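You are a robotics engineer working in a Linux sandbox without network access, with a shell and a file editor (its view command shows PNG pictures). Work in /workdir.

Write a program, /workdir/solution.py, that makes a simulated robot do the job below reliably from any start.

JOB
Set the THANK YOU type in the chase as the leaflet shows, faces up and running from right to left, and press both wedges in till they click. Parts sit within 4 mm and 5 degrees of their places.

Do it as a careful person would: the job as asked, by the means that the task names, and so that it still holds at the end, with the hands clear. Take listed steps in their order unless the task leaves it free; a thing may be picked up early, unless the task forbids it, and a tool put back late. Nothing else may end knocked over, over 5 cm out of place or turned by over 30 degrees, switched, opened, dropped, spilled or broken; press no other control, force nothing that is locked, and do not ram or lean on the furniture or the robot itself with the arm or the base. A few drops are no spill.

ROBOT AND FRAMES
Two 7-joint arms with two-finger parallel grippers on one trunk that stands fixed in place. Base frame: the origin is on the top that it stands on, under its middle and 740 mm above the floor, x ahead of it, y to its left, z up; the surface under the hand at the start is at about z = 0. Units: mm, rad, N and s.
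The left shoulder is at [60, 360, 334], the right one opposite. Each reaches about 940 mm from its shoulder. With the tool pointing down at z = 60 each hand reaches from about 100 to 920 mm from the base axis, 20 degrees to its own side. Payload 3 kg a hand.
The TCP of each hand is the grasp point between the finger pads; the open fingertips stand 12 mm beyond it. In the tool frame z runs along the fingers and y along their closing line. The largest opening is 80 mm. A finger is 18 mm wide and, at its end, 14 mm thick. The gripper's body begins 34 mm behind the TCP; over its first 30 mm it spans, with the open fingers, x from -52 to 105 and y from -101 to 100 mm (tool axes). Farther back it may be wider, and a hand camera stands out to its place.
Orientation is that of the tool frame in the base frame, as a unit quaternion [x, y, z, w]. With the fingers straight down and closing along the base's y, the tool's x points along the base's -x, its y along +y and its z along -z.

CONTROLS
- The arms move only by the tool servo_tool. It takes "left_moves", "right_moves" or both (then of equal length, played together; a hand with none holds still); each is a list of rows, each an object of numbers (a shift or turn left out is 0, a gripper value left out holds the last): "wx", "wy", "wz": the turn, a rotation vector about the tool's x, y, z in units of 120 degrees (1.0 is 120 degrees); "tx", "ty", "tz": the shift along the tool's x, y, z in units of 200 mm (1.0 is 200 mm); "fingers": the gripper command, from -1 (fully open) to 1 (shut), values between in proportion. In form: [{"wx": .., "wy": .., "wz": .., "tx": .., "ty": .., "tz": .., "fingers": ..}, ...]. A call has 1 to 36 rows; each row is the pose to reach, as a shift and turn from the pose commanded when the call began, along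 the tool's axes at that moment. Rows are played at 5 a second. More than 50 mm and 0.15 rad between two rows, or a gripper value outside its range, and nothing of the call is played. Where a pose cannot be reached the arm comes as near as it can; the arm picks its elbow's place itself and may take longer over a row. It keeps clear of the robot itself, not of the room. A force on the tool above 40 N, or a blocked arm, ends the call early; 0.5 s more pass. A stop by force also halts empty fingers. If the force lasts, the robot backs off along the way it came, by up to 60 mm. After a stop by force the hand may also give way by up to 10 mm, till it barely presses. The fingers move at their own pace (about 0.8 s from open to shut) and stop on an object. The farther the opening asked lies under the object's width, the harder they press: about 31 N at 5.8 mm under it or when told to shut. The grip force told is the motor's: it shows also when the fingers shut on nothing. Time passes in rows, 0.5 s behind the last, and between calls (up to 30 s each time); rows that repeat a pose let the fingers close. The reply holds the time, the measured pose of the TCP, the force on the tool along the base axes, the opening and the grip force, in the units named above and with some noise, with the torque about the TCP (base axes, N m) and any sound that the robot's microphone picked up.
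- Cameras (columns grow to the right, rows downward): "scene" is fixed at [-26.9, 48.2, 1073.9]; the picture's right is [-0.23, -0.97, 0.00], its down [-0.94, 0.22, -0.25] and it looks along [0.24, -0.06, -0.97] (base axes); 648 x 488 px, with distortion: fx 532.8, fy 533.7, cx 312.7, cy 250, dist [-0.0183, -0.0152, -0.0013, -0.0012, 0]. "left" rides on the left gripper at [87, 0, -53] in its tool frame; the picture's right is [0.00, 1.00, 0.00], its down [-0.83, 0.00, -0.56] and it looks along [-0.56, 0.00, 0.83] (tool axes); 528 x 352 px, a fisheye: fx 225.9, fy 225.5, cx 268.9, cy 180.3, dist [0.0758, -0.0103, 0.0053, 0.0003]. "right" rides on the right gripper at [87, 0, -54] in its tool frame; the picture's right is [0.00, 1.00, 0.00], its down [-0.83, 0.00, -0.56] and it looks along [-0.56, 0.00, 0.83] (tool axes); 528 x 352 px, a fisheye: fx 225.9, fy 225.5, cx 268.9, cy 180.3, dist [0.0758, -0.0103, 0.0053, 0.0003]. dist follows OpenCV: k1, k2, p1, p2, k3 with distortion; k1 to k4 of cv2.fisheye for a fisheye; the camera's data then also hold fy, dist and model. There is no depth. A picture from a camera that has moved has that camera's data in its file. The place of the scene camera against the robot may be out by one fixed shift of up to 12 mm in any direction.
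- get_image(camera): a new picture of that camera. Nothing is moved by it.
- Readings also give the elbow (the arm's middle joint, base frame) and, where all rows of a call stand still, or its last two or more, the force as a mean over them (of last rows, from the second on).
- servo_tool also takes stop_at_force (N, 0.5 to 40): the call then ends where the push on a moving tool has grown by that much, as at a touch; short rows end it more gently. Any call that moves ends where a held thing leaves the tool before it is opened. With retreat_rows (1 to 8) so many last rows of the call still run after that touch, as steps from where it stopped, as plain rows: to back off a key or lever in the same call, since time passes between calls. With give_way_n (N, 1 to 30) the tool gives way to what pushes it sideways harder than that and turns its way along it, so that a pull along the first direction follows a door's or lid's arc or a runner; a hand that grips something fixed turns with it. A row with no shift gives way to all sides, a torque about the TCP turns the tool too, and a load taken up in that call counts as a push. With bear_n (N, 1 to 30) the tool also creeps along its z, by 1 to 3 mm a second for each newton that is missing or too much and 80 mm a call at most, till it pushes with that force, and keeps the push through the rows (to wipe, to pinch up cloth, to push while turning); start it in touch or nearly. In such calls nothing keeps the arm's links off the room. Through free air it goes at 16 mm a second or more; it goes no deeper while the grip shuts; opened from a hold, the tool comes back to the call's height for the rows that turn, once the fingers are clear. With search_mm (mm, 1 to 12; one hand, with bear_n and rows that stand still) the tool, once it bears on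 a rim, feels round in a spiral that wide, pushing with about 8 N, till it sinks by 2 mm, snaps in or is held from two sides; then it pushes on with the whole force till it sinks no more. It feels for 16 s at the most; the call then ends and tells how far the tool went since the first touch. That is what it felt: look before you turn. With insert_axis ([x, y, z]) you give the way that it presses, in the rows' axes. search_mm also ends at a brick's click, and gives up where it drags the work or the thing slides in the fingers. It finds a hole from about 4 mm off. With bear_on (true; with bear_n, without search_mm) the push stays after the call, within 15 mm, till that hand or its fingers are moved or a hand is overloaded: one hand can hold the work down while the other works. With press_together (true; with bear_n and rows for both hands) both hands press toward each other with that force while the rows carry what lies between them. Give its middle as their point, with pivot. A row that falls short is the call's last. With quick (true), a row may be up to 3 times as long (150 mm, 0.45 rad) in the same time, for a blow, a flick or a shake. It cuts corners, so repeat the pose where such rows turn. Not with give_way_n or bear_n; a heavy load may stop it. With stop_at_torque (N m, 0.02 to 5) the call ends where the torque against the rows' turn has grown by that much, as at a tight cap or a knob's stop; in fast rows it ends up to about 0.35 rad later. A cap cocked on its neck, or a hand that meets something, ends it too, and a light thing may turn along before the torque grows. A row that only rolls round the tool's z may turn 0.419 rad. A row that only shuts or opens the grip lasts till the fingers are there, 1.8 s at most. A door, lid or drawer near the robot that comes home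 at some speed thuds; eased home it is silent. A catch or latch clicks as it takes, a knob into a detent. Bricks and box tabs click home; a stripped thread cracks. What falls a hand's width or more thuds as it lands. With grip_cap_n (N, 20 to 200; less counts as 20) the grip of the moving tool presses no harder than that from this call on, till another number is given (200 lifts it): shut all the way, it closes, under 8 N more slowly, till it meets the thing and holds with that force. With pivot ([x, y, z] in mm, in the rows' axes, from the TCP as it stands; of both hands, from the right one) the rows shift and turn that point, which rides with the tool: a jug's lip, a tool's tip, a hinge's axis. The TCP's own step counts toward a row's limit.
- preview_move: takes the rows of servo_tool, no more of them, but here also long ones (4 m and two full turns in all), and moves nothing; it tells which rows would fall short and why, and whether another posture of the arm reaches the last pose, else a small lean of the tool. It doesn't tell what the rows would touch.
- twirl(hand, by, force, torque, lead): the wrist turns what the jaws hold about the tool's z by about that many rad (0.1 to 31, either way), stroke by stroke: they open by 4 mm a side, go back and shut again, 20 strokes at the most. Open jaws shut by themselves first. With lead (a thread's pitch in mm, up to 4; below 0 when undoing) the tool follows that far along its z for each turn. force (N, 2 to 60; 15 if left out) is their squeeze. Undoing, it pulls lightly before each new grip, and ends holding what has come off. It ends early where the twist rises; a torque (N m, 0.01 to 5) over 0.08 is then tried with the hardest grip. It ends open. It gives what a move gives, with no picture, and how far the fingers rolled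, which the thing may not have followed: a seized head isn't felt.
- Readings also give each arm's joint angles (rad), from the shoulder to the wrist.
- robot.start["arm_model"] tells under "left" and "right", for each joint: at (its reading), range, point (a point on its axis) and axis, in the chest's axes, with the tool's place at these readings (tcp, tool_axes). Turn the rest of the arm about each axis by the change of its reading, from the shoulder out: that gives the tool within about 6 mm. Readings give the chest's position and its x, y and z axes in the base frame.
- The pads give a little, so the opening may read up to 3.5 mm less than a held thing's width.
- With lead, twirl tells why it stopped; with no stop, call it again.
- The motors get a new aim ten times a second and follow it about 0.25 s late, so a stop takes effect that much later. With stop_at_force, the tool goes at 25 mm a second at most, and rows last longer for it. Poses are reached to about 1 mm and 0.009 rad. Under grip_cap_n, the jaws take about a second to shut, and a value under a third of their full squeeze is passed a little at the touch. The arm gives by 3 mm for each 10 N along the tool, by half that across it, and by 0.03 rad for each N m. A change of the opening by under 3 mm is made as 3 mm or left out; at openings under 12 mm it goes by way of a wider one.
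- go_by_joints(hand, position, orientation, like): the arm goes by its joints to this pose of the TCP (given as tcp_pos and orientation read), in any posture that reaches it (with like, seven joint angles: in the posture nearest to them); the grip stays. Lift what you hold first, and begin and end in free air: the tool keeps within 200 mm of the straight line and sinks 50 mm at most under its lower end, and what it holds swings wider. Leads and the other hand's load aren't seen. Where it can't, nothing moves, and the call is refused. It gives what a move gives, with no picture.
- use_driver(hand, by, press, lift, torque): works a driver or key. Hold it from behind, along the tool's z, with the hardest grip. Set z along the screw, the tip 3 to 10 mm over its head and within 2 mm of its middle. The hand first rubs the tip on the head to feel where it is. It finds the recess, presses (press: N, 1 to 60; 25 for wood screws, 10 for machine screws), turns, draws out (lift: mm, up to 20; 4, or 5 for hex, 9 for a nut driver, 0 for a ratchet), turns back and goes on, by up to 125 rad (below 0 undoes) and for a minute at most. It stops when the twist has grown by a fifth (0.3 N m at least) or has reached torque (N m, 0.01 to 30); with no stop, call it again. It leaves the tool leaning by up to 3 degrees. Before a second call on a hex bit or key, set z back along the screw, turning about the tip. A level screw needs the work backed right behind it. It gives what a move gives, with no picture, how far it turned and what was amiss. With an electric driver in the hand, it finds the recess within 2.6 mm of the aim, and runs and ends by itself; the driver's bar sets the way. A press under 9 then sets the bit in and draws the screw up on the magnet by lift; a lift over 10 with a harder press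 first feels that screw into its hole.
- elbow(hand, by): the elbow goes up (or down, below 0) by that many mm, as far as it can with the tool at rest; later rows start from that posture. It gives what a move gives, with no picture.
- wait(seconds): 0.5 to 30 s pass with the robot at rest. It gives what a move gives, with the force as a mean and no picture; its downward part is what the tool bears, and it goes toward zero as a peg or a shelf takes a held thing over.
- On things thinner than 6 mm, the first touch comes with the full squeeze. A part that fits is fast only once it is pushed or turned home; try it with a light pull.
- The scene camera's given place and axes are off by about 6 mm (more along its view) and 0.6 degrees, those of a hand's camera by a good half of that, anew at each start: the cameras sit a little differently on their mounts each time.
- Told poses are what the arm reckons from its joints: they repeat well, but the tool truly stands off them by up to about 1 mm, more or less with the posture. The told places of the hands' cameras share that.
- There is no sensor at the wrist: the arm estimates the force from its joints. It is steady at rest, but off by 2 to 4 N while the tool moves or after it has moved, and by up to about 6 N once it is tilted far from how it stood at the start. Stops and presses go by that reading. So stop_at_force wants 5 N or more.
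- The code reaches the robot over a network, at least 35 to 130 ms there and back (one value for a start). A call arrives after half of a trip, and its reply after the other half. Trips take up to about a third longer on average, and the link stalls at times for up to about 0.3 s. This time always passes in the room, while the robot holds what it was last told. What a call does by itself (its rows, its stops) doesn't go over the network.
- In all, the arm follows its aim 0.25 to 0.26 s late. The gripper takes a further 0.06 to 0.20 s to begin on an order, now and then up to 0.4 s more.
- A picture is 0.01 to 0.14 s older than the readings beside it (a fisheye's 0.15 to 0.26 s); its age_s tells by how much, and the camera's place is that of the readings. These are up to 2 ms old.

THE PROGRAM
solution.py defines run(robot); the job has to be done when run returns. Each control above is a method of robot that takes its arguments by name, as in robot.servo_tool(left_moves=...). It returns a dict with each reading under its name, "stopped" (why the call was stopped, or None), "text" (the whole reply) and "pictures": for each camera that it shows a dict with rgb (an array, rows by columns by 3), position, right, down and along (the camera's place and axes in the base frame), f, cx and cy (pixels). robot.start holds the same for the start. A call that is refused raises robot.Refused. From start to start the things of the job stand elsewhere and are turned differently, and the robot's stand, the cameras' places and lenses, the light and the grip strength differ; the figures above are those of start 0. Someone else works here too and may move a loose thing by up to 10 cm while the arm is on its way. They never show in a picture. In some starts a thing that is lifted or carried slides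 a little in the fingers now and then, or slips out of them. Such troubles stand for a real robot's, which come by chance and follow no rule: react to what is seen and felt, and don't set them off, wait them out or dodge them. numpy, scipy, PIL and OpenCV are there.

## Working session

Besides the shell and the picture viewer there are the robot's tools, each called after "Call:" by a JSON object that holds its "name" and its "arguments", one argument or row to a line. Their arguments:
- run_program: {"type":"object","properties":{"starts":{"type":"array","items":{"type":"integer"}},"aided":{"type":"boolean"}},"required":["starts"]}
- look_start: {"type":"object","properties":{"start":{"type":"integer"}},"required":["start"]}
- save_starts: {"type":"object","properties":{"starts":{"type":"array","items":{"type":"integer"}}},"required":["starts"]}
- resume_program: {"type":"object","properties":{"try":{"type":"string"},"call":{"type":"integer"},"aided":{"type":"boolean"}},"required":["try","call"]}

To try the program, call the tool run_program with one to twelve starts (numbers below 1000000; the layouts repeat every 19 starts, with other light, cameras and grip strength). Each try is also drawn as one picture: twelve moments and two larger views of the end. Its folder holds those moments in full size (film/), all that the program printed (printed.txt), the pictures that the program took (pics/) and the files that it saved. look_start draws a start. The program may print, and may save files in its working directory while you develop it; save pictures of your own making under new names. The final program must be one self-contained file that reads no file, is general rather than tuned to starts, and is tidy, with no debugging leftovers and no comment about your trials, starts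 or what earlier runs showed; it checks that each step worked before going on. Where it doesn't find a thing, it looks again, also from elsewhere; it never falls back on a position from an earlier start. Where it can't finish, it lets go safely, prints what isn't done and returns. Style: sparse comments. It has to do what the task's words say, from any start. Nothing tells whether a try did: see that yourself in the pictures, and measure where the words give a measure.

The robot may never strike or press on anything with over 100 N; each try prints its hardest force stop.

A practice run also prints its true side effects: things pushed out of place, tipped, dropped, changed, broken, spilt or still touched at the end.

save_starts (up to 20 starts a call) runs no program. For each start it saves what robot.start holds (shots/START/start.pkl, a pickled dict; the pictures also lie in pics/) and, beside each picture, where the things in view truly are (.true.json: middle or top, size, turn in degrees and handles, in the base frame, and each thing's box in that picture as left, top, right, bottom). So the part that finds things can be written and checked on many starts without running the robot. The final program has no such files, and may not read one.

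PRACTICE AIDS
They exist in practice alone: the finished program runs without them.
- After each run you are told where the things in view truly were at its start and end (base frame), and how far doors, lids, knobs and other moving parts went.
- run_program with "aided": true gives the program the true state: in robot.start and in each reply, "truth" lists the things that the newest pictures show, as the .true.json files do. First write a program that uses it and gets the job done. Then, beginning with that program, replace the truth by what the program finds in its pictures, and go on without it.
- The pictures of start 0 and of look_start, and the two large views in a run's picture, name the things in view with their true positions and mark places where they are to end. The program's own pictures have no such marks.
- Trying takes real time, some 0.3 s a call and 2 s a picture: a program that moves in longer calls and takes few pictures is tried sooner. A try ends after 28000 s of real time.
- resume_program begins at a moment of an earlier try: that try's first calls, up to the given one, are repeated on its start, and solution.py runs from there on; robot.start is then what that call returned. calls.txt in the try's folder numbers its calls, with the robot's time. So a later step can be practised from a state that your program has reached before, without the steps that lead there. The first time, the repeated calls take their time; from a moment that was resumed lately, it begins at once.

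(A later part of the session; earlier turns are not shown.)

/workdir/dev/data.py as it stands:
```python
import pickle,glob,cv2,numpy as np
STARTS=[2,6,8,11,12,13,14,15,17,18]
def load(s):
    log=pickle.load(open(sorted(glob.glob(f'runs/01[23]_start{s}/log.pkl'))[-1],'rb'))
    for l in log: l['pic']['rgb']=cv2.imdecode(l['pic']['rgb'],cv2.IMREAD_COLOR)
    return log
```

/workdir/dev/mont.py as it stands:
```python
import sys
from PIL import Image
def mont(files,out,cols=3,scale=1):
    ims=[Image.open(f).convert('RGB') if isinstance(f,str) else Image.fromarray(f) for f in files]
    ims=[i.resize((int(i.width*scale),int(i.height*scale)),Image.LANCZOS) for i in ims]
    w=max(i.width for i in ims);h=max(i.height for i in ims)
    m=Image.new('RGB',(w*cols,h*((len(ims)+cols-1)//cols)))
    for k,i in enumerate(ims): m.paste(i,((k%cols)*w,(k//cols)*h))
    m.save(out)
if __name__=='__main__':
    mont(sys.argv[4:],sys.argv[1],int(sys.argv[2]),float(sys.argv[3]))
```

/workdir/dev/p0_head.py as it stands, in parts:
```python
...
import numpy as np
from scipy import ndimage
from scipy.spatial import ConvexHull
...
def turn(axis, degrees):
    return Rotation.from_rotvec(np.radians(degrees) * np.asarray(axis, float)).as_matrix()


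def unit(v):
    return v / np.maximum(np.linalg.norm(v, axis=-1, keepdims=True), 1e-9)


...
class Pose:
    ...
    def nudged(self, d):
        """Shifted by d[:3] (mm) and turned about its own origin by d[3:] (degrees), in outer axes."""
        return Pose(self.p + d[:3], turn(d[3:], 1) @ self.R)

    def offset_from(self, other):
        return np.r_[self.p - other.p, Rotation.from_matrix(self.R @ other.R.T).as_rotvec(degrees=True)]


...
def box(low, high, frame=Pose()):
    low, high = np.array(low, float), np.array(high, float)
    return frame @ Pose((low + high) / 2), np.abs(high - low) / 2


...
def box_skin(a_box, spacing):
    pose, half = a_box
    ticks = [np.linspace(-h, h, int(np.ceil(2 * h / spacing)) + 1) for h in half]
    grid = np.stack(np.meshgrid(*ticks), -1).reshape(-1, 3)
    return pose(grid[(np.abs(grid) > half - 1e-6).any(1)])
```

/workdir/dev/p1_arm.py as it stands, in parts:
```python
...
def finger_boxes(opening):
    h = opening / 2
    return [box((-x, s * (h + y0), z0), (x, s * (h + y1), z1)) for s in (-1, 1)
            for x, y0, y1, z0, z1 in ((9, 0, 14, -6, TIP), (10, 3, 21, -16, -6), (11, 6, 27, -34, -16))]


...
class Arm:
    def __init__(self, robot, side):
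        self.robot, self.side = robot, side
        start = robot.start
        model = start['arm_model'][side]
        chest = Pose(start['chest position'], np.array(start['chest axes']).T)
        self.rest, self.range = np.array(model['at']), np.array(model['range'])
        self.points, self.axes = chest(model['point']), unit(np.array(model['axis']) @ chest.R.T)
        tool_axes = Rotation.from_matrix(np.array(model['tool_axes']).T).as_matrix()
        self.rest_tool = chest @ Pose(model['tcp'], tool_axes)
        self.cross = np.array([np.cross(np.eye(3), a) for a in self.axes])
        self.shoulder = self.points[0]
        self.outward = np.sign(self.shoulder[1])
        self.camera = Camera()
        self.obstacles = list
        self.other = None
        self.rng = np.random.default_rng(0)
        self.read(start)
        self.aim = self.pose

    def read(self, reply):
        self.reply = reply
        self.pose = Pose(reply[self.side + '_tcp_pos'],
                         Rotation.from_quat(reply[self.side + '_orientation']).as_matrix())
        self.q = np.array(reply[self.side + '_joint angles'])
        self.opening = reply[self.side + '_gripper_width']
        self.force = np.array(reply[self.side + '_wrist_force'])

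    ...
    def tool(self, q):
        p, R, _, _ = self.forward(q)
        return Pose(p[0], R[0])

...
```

View /workdir/pics/a.png

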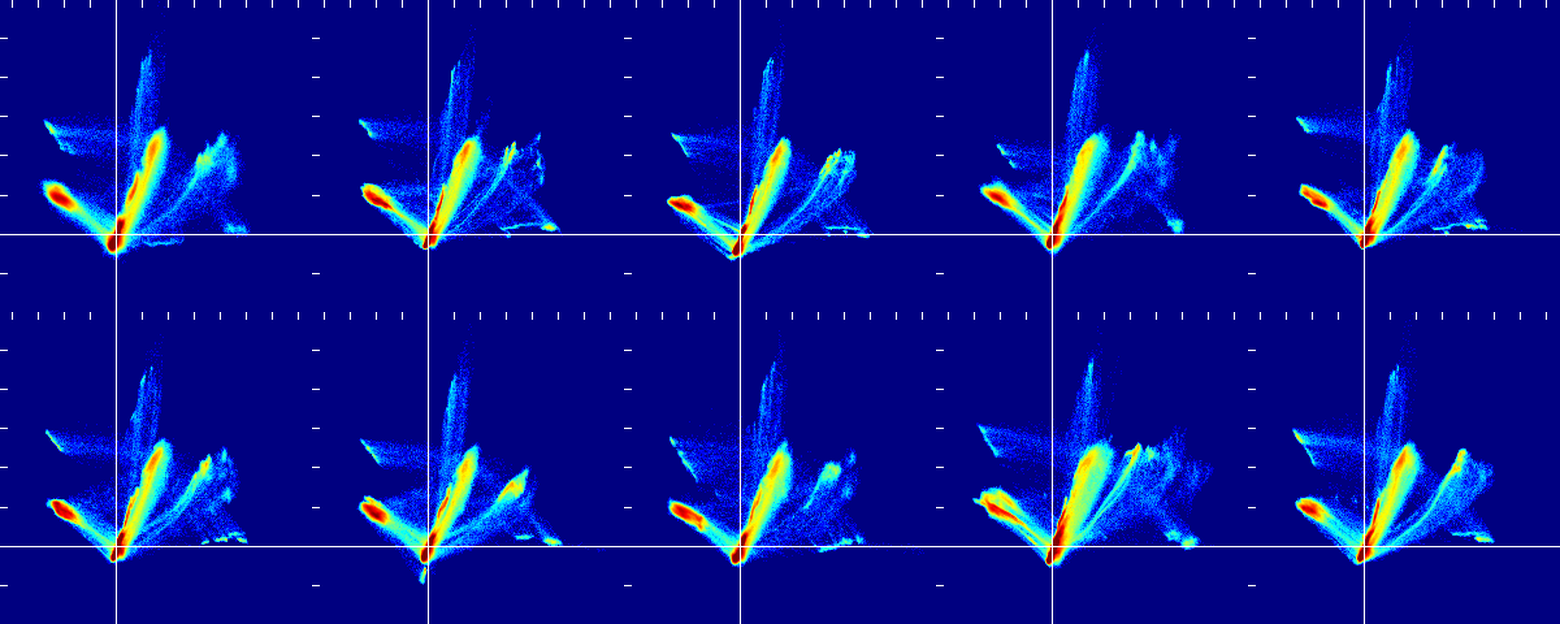

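```bash
cd /workdir; sed -i 's/^from scipy import ndimage$/from scipy import fft, ndimage/' dev/p0_head.py; cat > dev/p2_shapes.py <<'EOF'


# ---------------------------------------------------------------- shapes

WOOD, PALE, RED, ROSE, LEAF, INK, BRASS, DARK, LIGHT, MAT = range(10)
FLOOR, RIM, INNER, OUTER = 7.0, 19.0, (67.0, 78.5), (81.0, 92.5)
GUIDES, GUIDE_WIDTH, GUIDE_LENGTH = (-64, -24, 24, 64), 8, 13


class Shape:
    """A model in the axes that it has in the chase: outline points for fitting, coloured spots for scoring."""

    def __init__(self, name, size, symmetries=()):
        self.name, self.size = name, np.array(size, float)
        self.symmetries = [np.eye(3)] + [turn(axis, 180) for axis in symmetries]
        self.boxes = [box(-self.size / 2, self.size / 2)]
        self.edges, self.spots = np.zeros((0, 13)), np.zeros((0, 8))

    def outline(self, corners, normal, beyond, colour, spacing):
        """The sides of a face, anticlockwise about its normal; each counts where the face beyond it is unseen."""
        for a, b, other in zip(corners, np.roll(corners, -1, 0), np.broadcast_to(beyond, corners.shape)):
            count = round(np.linalg.norm(b - a) / spacing)
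            rows = [np.r_[a + (b - a) * (i + 0.5) / count, unit(b - a), normal, other, colour] for i in range(count)]
            self.edges = np.vstack([self.edges, *rows])

    def paint(self, corners, normal, colour, spacing):
        """Spreads spots over a convex face."""
        u = unit(corners[1] - corners[0])
        axes = np.array([u, np.cross(normal, u)])
        flat = (corners - corners[0]) @ axes.T
        low, span = flat.min(0), np.ptp(flat, axis=0)
        counts = np.maximum(np.round(span / spacing), 1)
        grid = low + (np.array(list(product(*map(np.arange, counts)))) + 0.5) * span / counts
        grid = grid[[cv2.pointPolygonTest(np.float32(flat), tuple(g), False) > 0 for g in grid]]
        tail = np.tile(np.r_[normal, np.prod(span / counts), colour], (len(grid), 1))
        self.spots = np.vstack([self.spots, np.hstack([corners[0] + grid @ axes, tail])])

    def prism(self, profile, y0, y1, colour, spacing):
        """A convex body whose (x, z) profile runs anticlockwise as seen from -y."""
        near, far = (np.array([(x, y, z) for x, z in profile], float) for y in (y0, y1))
        normals = np.cross(Y, unit(np.roll(near, -1, 0) - near))
        faces = [(near, -Y, normals), (far[::-1], Y, np.roll(normals[::-1], -1, 0))]
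        for i, normal in enumerate(normals):
            j = (i + 1) % len(near)
            faces.append((np.array([near[i], far[i], far[j], near[j]]), normal, [normals[i - 1], Y, normals[j], -Y]))
        for corners, normal, beyond in faces:
            self.outline(corners, normal, beyond, colour, spacing)
            self.paint(corners, normal, colour, spacing)
        return self


def rectangle(x0, x1, z0, z1):
    return [(x0, z0), (x1, z0), (x1, z1), (x0, z1)]


def level(points, z):
    return np.array([(x, y, z) for x, y in points], float)


def type_block(name, width, colour, glyph, symmetries=()):
    shape = Shape(name, (40, width, 23), symmetries).prism(rectangle(-20, 20, -11.5, 9.5), -width / 2, width / 2, WOOD, 3)
    shape.spots = shape.spots[shape.spots[:, 5] < 0.5]
    shape.paint(level(rectangle(-20, 20, -width / 2, width / 2), 9.5), Z, WOOD, 1.5)
    rings = [np.array(ring.split(), np.float32).reshape(-1, 2) / 10 for ring in glyph.split('/') if ring]
    for ring in rings:
        shape.outline(level(ring, 11.5), Z, -Z, colour, 1.6)
    for spot in shape.spots:
        if spot[5] > 0.5 and sum(cv2.pointPolygonTest(ring, tuple(spot[:2]), False) > 0 for ring in rings) % 2:
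            spot[[2, 7]] = 11.5, colour
    return shape


def chase_shape():
    """Its origin lies on the table under its middle."""
    (a, b), (A, B) = INNER, OUTER
    shape = Shape('chase', (2 * A, 2 * B, RIM)).prism(rectangle(-A, A, 0, RIM - 0.5), -B, B, DARK, 5)
    shape.edges = shape.edges[shape.edges[:, 2] > RIM - 1]
    shape.spots = shape.spots[shape.spots[:, 5] > 0.5]
    shape.spots[(np.abs(shape.spots[:, :2]) < INNER).all(1), 6:] = 8, LIGHT
    shape.outline(level(rectangle(-a, a, -b, b)[::-1], RIM - 0.5), Z, [-Y, -X, Y, X], DARK, 5)
    shape.boxes = [box((-A, -B, 0), (A, B, FLOOR))]
    for s in (-1, 1):
        shape.boxes += [box((s * a, -B, 0), (s * A, B, RIM)), box((-A, s * b, 0), (A, s * B, RIM))]
    for y in GUIDES:
        low, high = (-a, y - GUIDE_WIDTH / 2, FLOOR), (GUIDE_LENGTH - a, y + GUIDE_WIDTH / 2, RIM)
        shape.boxes.append(box(low, high))
        shape.prism(rectangle(low[0], high[0], FLOOR, RIM), low[1], high[1], BRASS, 4)
    return shape


BAR = Shape('bar', (18, 155, 15), (X, Y, Z)).prism(rectangle(-9, 9, -7.5, 7.5), -77.5, 77.5, PALE, 4)
WEDGE = Shape('wedge', (16, 30, 34), (Z,)).prism(
    [(-6, -17), (6, -17), (8, -8), (8, 15.5), (6.5, 17), (-6.5, 17), (-8, 15.5), (-8, -8)], -15, 15, RED, 2)
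CHASE = chase_shape()
EOF
cat > dev/p3_vision.py <<'EOF'


# ---------------------------------------------------------------- vision

def ramp(x, zero, one):
    return np.clip((x - zero) / (one - zero), 0, 1)


def colour_maps(rgb):
    """How well each pixel fits each colour, after balancing on the table's white."""
    log = np.log(cv2.GaussianBlur(rgb, (0, 0), 0.6) + 6)
    u, v = log[..., 0] - log[..., 1], log[..., 1] - log[..., 2]
    grey = (np.abs(u) < 0.22) & (np.abs(v) < 0.22) & (rgb.max(-1) < 250) & (rgb.min(-1) > 25)
    white = grey & (log[..., 1] >= np.percentile(log[..., 1][grey], 55))
    u, v = u - np.median(u[white]), v - np.median(v[white])
    hue, tint = np.degrees(np.arctan2(v, u)), np.hypot(u, v)
    light = np.exp(log.max(-1) - np.median(log.max(-1)[white]))

    def band(low, high):
        return ramp(hue, low - 4, low + 4) * ramp(hue, high + 4, high - 4)

    return np.stack([
        band(45, 85) * ramp(tint, 0.14, 0.28), band(45, 90) * ramp(tint, 0.08, 0.14) * ramp(tint, 0.5, 0.38),
        band(12, 47) * ramp(tint, 0.22, 0.4), band(-20, 18) * ramp(tint, 0.25, 0.45),
        band(100, 145) * ramp(tint, 0.15, 0.3), ramp(tint, 0.36, 0.2) * ramp(light, 0.85, 0.6),
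        band(66, 92) * ramp(tint, 0.4, 0.65), ramp(light, 0.65, 0.35) * ramp(tint, 0.35, 0.15),
        ramp(light, 0.45, 0.65) * ramp(tint, 0.2, 0.1), band(143, 176) * ramp(tint, 0.2, 0.35)], -1), light


def sample(image, uv):
    flat = np.float32(uv).reshape(-1, uv.shape[-2], 2)
    return cv2.remap(image, flat, None, cv2.INTER_LINEAR).reshape(uv.shape[:-1] + image.shape[2:])


def hidden(points, eye, boxes):
    """Whether a box stands between the eye and each point."""
    blocked = np.zeros(points.shape[:-1], bool)
    for pose, half in boxes:
        start, run = (eye - pose.p) @ pose.R, (points - eye) @ pose.R + 1e-9
        a, b = (0.7 - half - start) / run, (half - 0.7 - start) / run
        enter, leave = np.minimum(a, b).max(-1), np.maximum(a, b).min(-1)
        blocked |= (enter < leave) & (enter < 0.995) & (leave > 0)
    return blocked


class View:
    """A picture of a hand's camera; mount is how the camera truly sits against its told place."""

    def __init__(self, picture, tool, opening, mount):
        self.picture, self.tool = picture, tool
        axes = np.array([picture['right'], picture['down'], picture['along']]).T
        self.told = Pose(picture['position'], Rotation.from_matrix(axes).as_matrix())
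        self.eye = self.told @ mount
        self.rgb = np.float32(picture['rgb'])
        maps, self.light = colour_maps(self.rgb)
        self.maps = [np.ascontiguousarray(maps[..., i], np.float32) for i in range(maps.shape[-1])]
        v, u = np.indices(self.light.shape)
        self.clear = np.float32((np.hypot(u - picture['cx'], v - picture['cy']) < 250)
                                & (v < 328 - (u - picture['cx']) ** 2 / 1300))
        for finger in finger_boxes(opening):
            outline = cv2.convexHull(np.int32(self.project(tool(box_skin(finger, 50))).round()))
            cv2.fillConvexPoly(self.clear, outline, 0)
        self.clear = cv2.erode(self.clear, np.ones((5, 5)), borderValue=0)

    def project(self, points):
        q, c = (points - self.eye.p) @ self.eye.R, self.picture
        r = np.hypot(q[..., 0], q[..., 1]) + 1e-9
        t = np.minimum(np.arctan2(r, q[..., 2]), 1.5)
        scale = t * np.polyval([*c['dist'][3::-1], 1], t * t) / r
        return q[..., :2] * scale[..., None] * [c['f'], c['fy']] + [c['cx'], c['cy']]

    def sees(self, points, cover=()):
        return (sample(self.clear, self.project(points)) > 0.9) & ~hidden(points, self.eye.p, cover)

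    def spots(self, shape, pose, cover=()):
        """The shape's spots that face the camera: their places, colours and areas as seen."""
        points = pose(shape.spots[:, :3])
        facing = np.sum(unit(self.eye.p - points) * (shape.spots[:, 3:6] @ pose.R.T), 1)
        seen = (facing > 0.05) & self.sees(points, cover)
        return points[seen], shape.spots[seen, 7].astype(int), (shape.spots[:, 6] * facing)[seen]

    def edges(self, shape, pose, reach, cover=()):
        """Finds the outline within reach (px): points, pixels per mm of their shift, offsets and strengths."""
        points = pose(shape.edges[:, :3])
        along, normal, beyond = (shape.edges[:, i:i + 3] @ pose.R.T for i in (3, 6, 9))
        sight = unit(self.eye.p - points)
        use = (np.sum(sight * normal, 1) > 0) & (np.sum(sight * beyond, 1) <= 0)
        if use.any():
            use[use] = self.sees(points[use], cover)
        if not use.any():
            return np.zeros((0, 3)), np.zeros((0, 3)), np.zeros(0), np.zeros(0)
        points, along, colours = points[use], along[use], shape.edges[use, 12].astype(int)
        uv = self.project(points)
        slope = (self.project(points[:, None] + 0.1 * np.eye(3)) - uv[:, None]) / 0.1
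        outward = unit(np.einsum('nij,ni->nj', slope, along))[:, ::-1] * [-1, 1]
        steps = np.arange(-reach - 2, reach + 2.01, 0.5)
        line = uv[:, None] + steps[:, None] * outward[:, None]
        rgb, fits = sample(self.rgb, line), np.zeros(line.shape[:2])
        for colour in set(colours):
            fits[colours == colour] = sample(self.maps[colour], line[colours == colour])
        gate = np.maximum(fits[:, :-6] - fits[:, 6:], 0) * sample(self.clear, line)[:, 3:-3]
        change = np.linalg.norm(rgb[:, 4:-2] - rgb[:, 2:-4], axis=-1)
        peak = (change[:, 1:-1] >= change[:, :-2]) & (change[:, 1:-1] > change[:, 2:])
        merit = peak * (np.sqrt(change) * gate)[:, 1:-1] / (1 + (steps[4:-4] / reach) ** 2)
        rows, best = np.arange(len(points)), merit.argmax(1) + 1
        a, b, c = (change[rows, best + k] for k in (-1, 0, 1))
        offset = steps[best + 3] + np.clip(0.25 * (a - c) / np.minimum(a - 2 * b + c, -1e-6), -0.3, 0.3)
        strength = (merit.max(1) > 0) * ramp(gate[rows, best], 0.05, 0.4) * ramp(b, 3, 10)
        return points, np.einsum('nij,nj->ni', slope, outward), offset, strength


def motion_columns(points, slopes, centre):
    return np.hstack([slopes, np.radians(np.cross(points - centre, slopes))])


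def solve(columns, offsets, strengths, scale, stiffness, pull=0):
    """A least-squares step that pays little heed to stray offsets."""
    weights = strengths
    for _ in range(4):
        step = np.linalg.solve((columns.T * weights) @ columns + np.diag(stiffness),
                               (columns.T * weights) @ offsets + stiffness * pull)
        weights = strengths / (1 + ((offsets - columns @ step) / scale) ** 2) ** 1.5
    return step


LOOSE, FLAT = np.array([30, 30, 10, 15, 15, 30]), np.array([30, 30, 0.01, 0.01, 0.01, 30])


def fit(shape, pose, views, cover=(), reaches=(7, 5, 3, 2, 1.5), doubt=LOOSE):
    """Moves the pose till the outline lies on the pictures' edges; doubt is how far off it may be (mm, degrees)."""
    first = pose
    for reach in reaches:
        points, slopes, offsets, strengths = map(np.concatenate, zip(*(v.edges(shape, pose, reach, cover) for v in views)))
        step = solve(motion_columns(points, slopes, pose.p), offsets, strengths, reach / 3, (reach / 2 / doubt) ** 2,
                     first.offset_from(pose))
        pose = pose.nudged(step)
    return pose


def judge(shape, pose, views, cover=()):
    """The area (mm2) that the pose explains, its share of the area in sight, and the share of the outline found."""
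    gain = area = found = length = seen = 0
    for view in views:
        points, colours, areas = view.spots(shape, pose, cover)
        if len(points):
            uv = view.project(points)
            fits = np.choose(colours, [sample(m, uv) for m in view.maps])
            gain, area, seen = gain + areas @ (2 * fits - 1), area + areas.sum(), seen + 1
        _, _, offsets, strengths = view.edges(shape, pose, 2, cover)
        found, length = found + strengths @ ramp(np.abs(offsets), 1.4, 0.4), length + len(offsets)
    return gain / len(views), gain / max(area, 1), found / max(length, 1)


def sweep(poses_by_shape, views, centre, radius, pitch, floors, cover=()):
    """Tries each shape and turn at all places near the centre and on all floors; the best places, best first."""
    trials = [(shape, R) for shape, turns in poses_by_shape for R in turns]
    extent = max(np.linalg.norm(shape.size) for shape, _ in trials)
    n = fft.next_fast_len(int((2 * radius + 1.25 * extent) / pitch))
    ticks = (np.arange(n) - n // 2) * pitch
    grid = np.stack([*np.meshgrid(ticks + centre[0], ticks + centre[1], indexing='ij'), np.zeros((n, n))], -1)
    spectra = np.zeros((len(floors), len(trials), n, n // 2 + 1), np.complex64)
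    for view in views:
        sight = unit(view.eye.p - centre)
        planes = [grid + (floor + 15) * Z for floor in floors]
        pixels, seen = [view.project(p) for p in planes], [view.sees(p, cover) for p in planes]
        scene, row = {}, 0
        for shape, turns in poses_by_shape:
            turns = np.array(turns)
            points = shape.spots[:, :3] @ turns.transpose(0, 2, 1)
            points[..., 2] += np.array([rest_height(shape, R) for R in turns])[:, None] - 15
            cells = np.round((points[..., :2] - points[..., 2:] * sight[:2] / sight[2]) / pitch).astype(int) % n
            cells = (np.arange(len(turns))[:, None] * n + cells[..., 0]) * n + cells[..., 1]
            areas = shape.spots[:, 6] * np.maximum((sight @ turns) @ shape.spots[:, 3:6].T, 0)
            for colour in set(shape.spots[:, 7].astype(int)):
                if colour not in scene:
                    scene[colour] = fft.rfft2(np.float32([(2 * sample(view.maps[colour], uv) - 1) * s
                                                          for uv, s in zip(pixels, seen)]))
                own = shape.spots[:, 7] == colour
                stamps = np.bincount(cells[:, own].ravel(), areas[:, own].ravel(), len(turns) * n * n)
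                spectra[:, row:row + len(turns)] += scene[colour][:, None] * fft.rfft2(np.float32(stamps).reshape(-1, n, n)).conj()
            row += len(turns)
    near = np.hypot(*np.meshgrid(ticks, ticks)) <= radius
    scores = fft.irfft2(spectra, (n, n))[:, :, near].transpose(1, 0, 2).reshape(len(trials), -1) / len(views)
    results = []
    for (shape, R), score in zip(trials, scores):
        floor, place = divmod(score.argmax(), near.sum())
        results.append((score.max(), shape, Pose(grid[near][place] + (floors[floor] + rest_height(shape, R)) * Z, R)))
    return sorted(results, key=lambda r: -r[0])


def rest_height(shape, R):
    return 0 if shape is CHASE else np.abs(R[2]) @ shape.size / 2


def calibrate(views, chase):
    """Fits the camera's mount and the chase's place together, from pictures taken at several turns of the hand."""
    mount = np.zeros(6)
    doubt = np.r_[FLAT, 5, 5, 9, 0.7, 0.7, 0.7]
    for reach in (14, 10, 7, 5, 3, 2, 2, 1.5, 1.5):
        rows = []
        for view in views:
            points, slopes, offsets, strengths = view.edges(CHASE, chase, reach, placed(CHASE, chase))
            own = motion_columns((points - view.eye.p) @ view.told.R, slopes @ view.told.R, 0)
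            rows.append((np.hstack([motion_columns(points, slopes, chase.p), -own]), offsets, strengths))
        step = solve(*map(np.concatenate, zip(*rows)), reach / 3, (reach / 2 / doubt) ** 2, np.r_[np.zeros(6), -mount])
        chase, mount = chase.nudged(step[:6]), mount + step[6:]
        for view in views:
            view.eye = view.told @ Pose().nudged(mount)
    return Pose().nudged(mount), chase


def placed(shape, pose):
    return [(pose @ frame, half) for frame, half in shape.boxes]
EOF
sed -i 's/        self.camera = Camera()/        self.mount = Pose()/' dev/p1_arm.py
cat > dev/lib.py <<'EOF'
import sys,os,pickle; sys.path.insert(0,'dev')
exec(''.join(open(f'dev/{f}.py').read() for f in ('p0_head','p1_arm','p2_shapes','p3_vision')))
from data import load,STARTS
from mont import mont
np.set_printoptions(precision=2,suppress=True,linewidth=200)
def view(l,mount=Pose()): return View(l['pic'],Pose(*l['tool']),l['opening'],mount)
def truth_of(log,name): return [t for l in log for t in l['truth'] if name in t['name']]
def draw(v,items,scale=2,crop=None):
    im=cv2.resize(v.picture['rgb'],None,fx=scale,fy=scale,interpolation=cv2.INTER_CUBIC).copy()
    im[cv2.resize(v.clear,None,fx=scale,fy=scale)<.5]//=2
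    for shape,pose in items:
        P,g,o,s=v.edges(shape,pose,2)
        for (x,y),k,oo in zip((v.project(P)+.5)*scale-.5,s,o): cv2.circle(im,(int(x*8),int(y*8)),8,(0,255,255) if k>.3 and abs(oo)<1 else (255,0,255),-1,cv2.LINE_AA,3)
    if crop:
        c=((v.project(items[0][1].p)+.5)*scale).astype(int); im=np.pad(im,((crop,crop),(crop,crop),(0,0))); c=c.clip(0,np.array(im.shape[1::-1])-2*crop); im=im[c[1]:c[1]+2*crop,c[0]:c[0]+2*crop]
    return im
EOF
cat > dev/t5.py <<'EOF'
exec(open('dev/lib.py').read())
cal={}; ims=[]
for s in STARTS:
    log=load(s); t0=time.time()
    V=[view(l) for l in log if l['tag']=='first']
    r=sweep([(CHASE,[turn(Z,a) for a in range(-180,180,6)])],V,np.array([340,-70,0]),300,5,[0])
    ch=fit(CHASE,r[0][2],V,doubt=FLAT)
    print(s,truth_of(log,'chase')[0]['centre'],int(r[0][0]),ch.offset_from(Pose()),np.array(judge(CHASE,ch,V)),'%.1fs'%(time.time()-t0))
    for side in ('right','left'):
        V=[view(l) for l in log if l['tag']=='chase' and l['side']==side]
        m,c=calibrate(V,ch); cal[s,side]=(m.p,m.R,c.p,c.R)
        print('    ',side,m.offset_from(Pose()),c.offset_from(Pose())[[0,1,5]],np.array(judge(CHASE,c,V,placed(CHASE,c))))
    if s==12: ims=[draw(v,[(CHASE,c)],1.5) for v in V]
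pickle.dump(cal,open('dev/cal.pkl','wb')); mont(ims,'pics/a.png',2,1)
EOF
python3 dev/t5.py
```

```text
2 [340.0, -70.0, 10.0] 9861 [337.12 -71.07  -0.    -0.     0.     0.02] [10073.5      0.66     0.45] 0.3s
     right [ 1.12  2.82 -2.38  0.12 -0.15  0.02] [339.55 -70.06   0.17] [8790.4     0.69    0.53]
     left [-0.01  1.94 -1.83 -0.44 -0.04 -0.09] [339.42 -68.84   0.29] [8338.63    0.65    0.57]
6 [340.0, -70.0, 10.0] 9657 [340.32 -72.36   0.    -0.    -0.     0.1 ] [9748.79    0.64    0.6 ] 0.2s
     right [ 0.96 -1.66  0.7  -0.29 -0.17  0.29] [340.35 -70.95  -0.13] [8002.19    0.64    0.52]
     left [-0.6   0.35  2.26 -0.01  0.18 -0.36] [340.61 -69.97   0.42] [6944.77    0.55    0.49]
8 [340.0, -170.0, 10.0] 9992 [ 342.27 -171.08    0.      0.     -0.      0.46] [10268.12     0.69     0.45] 0.2s
     right [-2.62 -4.71  1.79 -0.36  0.12  0.19] [ 340.3  -170.74    0.25] [8471.46    0.69    0.6 ]
     left [-0.32  1.61 -3.6  -0.29  0.62 -0.05] [ 339.02 -170.39   -0.08] [7345.16    0.57    0.6 ]
11 [340.0, 30.0, 10.0] 11796 [340.51  24.05  -0.    -0.     0.     0.25] [11663.56     0.78     0.64] 0.2s
     right [ 3.29 -2.1  -1.68 -0.15  0.09 -0.07] [339.97  29.55   0.23] [9253.81    0.74    0.62]
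     left [ 1.11  0.76 -5.29 -0.09  0.38 -0.71] [339.21  30.45   0.71] [7478.13    0.58    0.55]
12 [340.0, -170.0, 10.0] 7865 [ 341.49 -170.48   -0.     -0.      0.     -0.09] [7420.37    0.5     0.38] 0.2s
     right [ 0.8  -0.08 -6.21  0.31  0.07 -0.34] [ 339.45 -170.27    0.12] [8438.12    0.66    0.59]
     left [-2.68 -0.98 -0.23 -0.64  0.66 -0.54] [ 339.63 -170.38    0.47] [6334.21    0.5     0.54]
13 [340.0, -20.0, 10.0] 11276 [335.52 -24.46   0.     0.     0.     0.74] [11156.63     0.74     0.59] 0.2s
     right [ 4.07  2.26  0.89 -0.05 -0.25  0.09] [339.02 -20.64   0.19] [8550.74    0.67    0.64]
     left [-0.87 -0.3   5.66 -0.09  0.57 -0.34] [339.53 -19.6    0.45] [7402.45    0.6     0.61]
14 [290.0, -170.0, 10.0] 12024 [ 291.04 -172.74   -0.      0.      0.     -0.39] [11699.42     0.78     0.65] 0.2s
     right [ 4.23 -0.67 -0.69  0.13  0.12 -0.5 ] [ 290.09 -168.63    0.35] [9316.89    0.74    0.6 ]
     left [-2.32 -2.56 -1.17 -0.53  0.11 -0.17] [ 290.66 -169.03    0.26] [9430.29    0.75    0.64]
15 [340.0, -70.0, 10.0] 11319 [341.81 -66.44   0.    -0.    -0.    -0.4 ] [11652.98     0.77     0.51] 0.2s
     right [-2.21 -2.5   3.17  0.04 -0.18 -0.55] [340.8  -70.11   0.03] [7760.89    0.63    0.56]
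     left [ 1.7   6.76 -0.24 -0.06 -0.24 -0.01] [340.12 -70.42  -0.2 ] [8460.83    0.65    0.61]
17 [340.0, -70.0, 10.0] 9676 [344.46 -70.12   0.     0.     0.    -0.38] [9705.25    0.64    0.5 ] 0.2s
     right [-0.41 -5.2   0.73  0.03  0.17 -0.32] [339.62 -69.55   0.13] [6673.11    0.54    0.54]
     left [-0.14  0.06 -3.72  0.13  0.08 -0.66] [340.03 -70.06   0.5 ] [6060.69    0.48    0.51]
18 [290.0, -120.0, 10.0] 10764 [ 289.25 -121.37    0.     -0.     -0.     -0.03] [10918.74     0.72     0.61] 0.2s
     right [-0.21 -0.42  1.89 -0.08  0.15  0.05] [ 290.11 -119.81    0.08] [8849.24    0.71    0.54]
     left [-3.05  1.17 -4.8  -0.03  0.59 -0.42] [ 290.02 -119.62    0.31] [7627.03    0.59    0.55]
```

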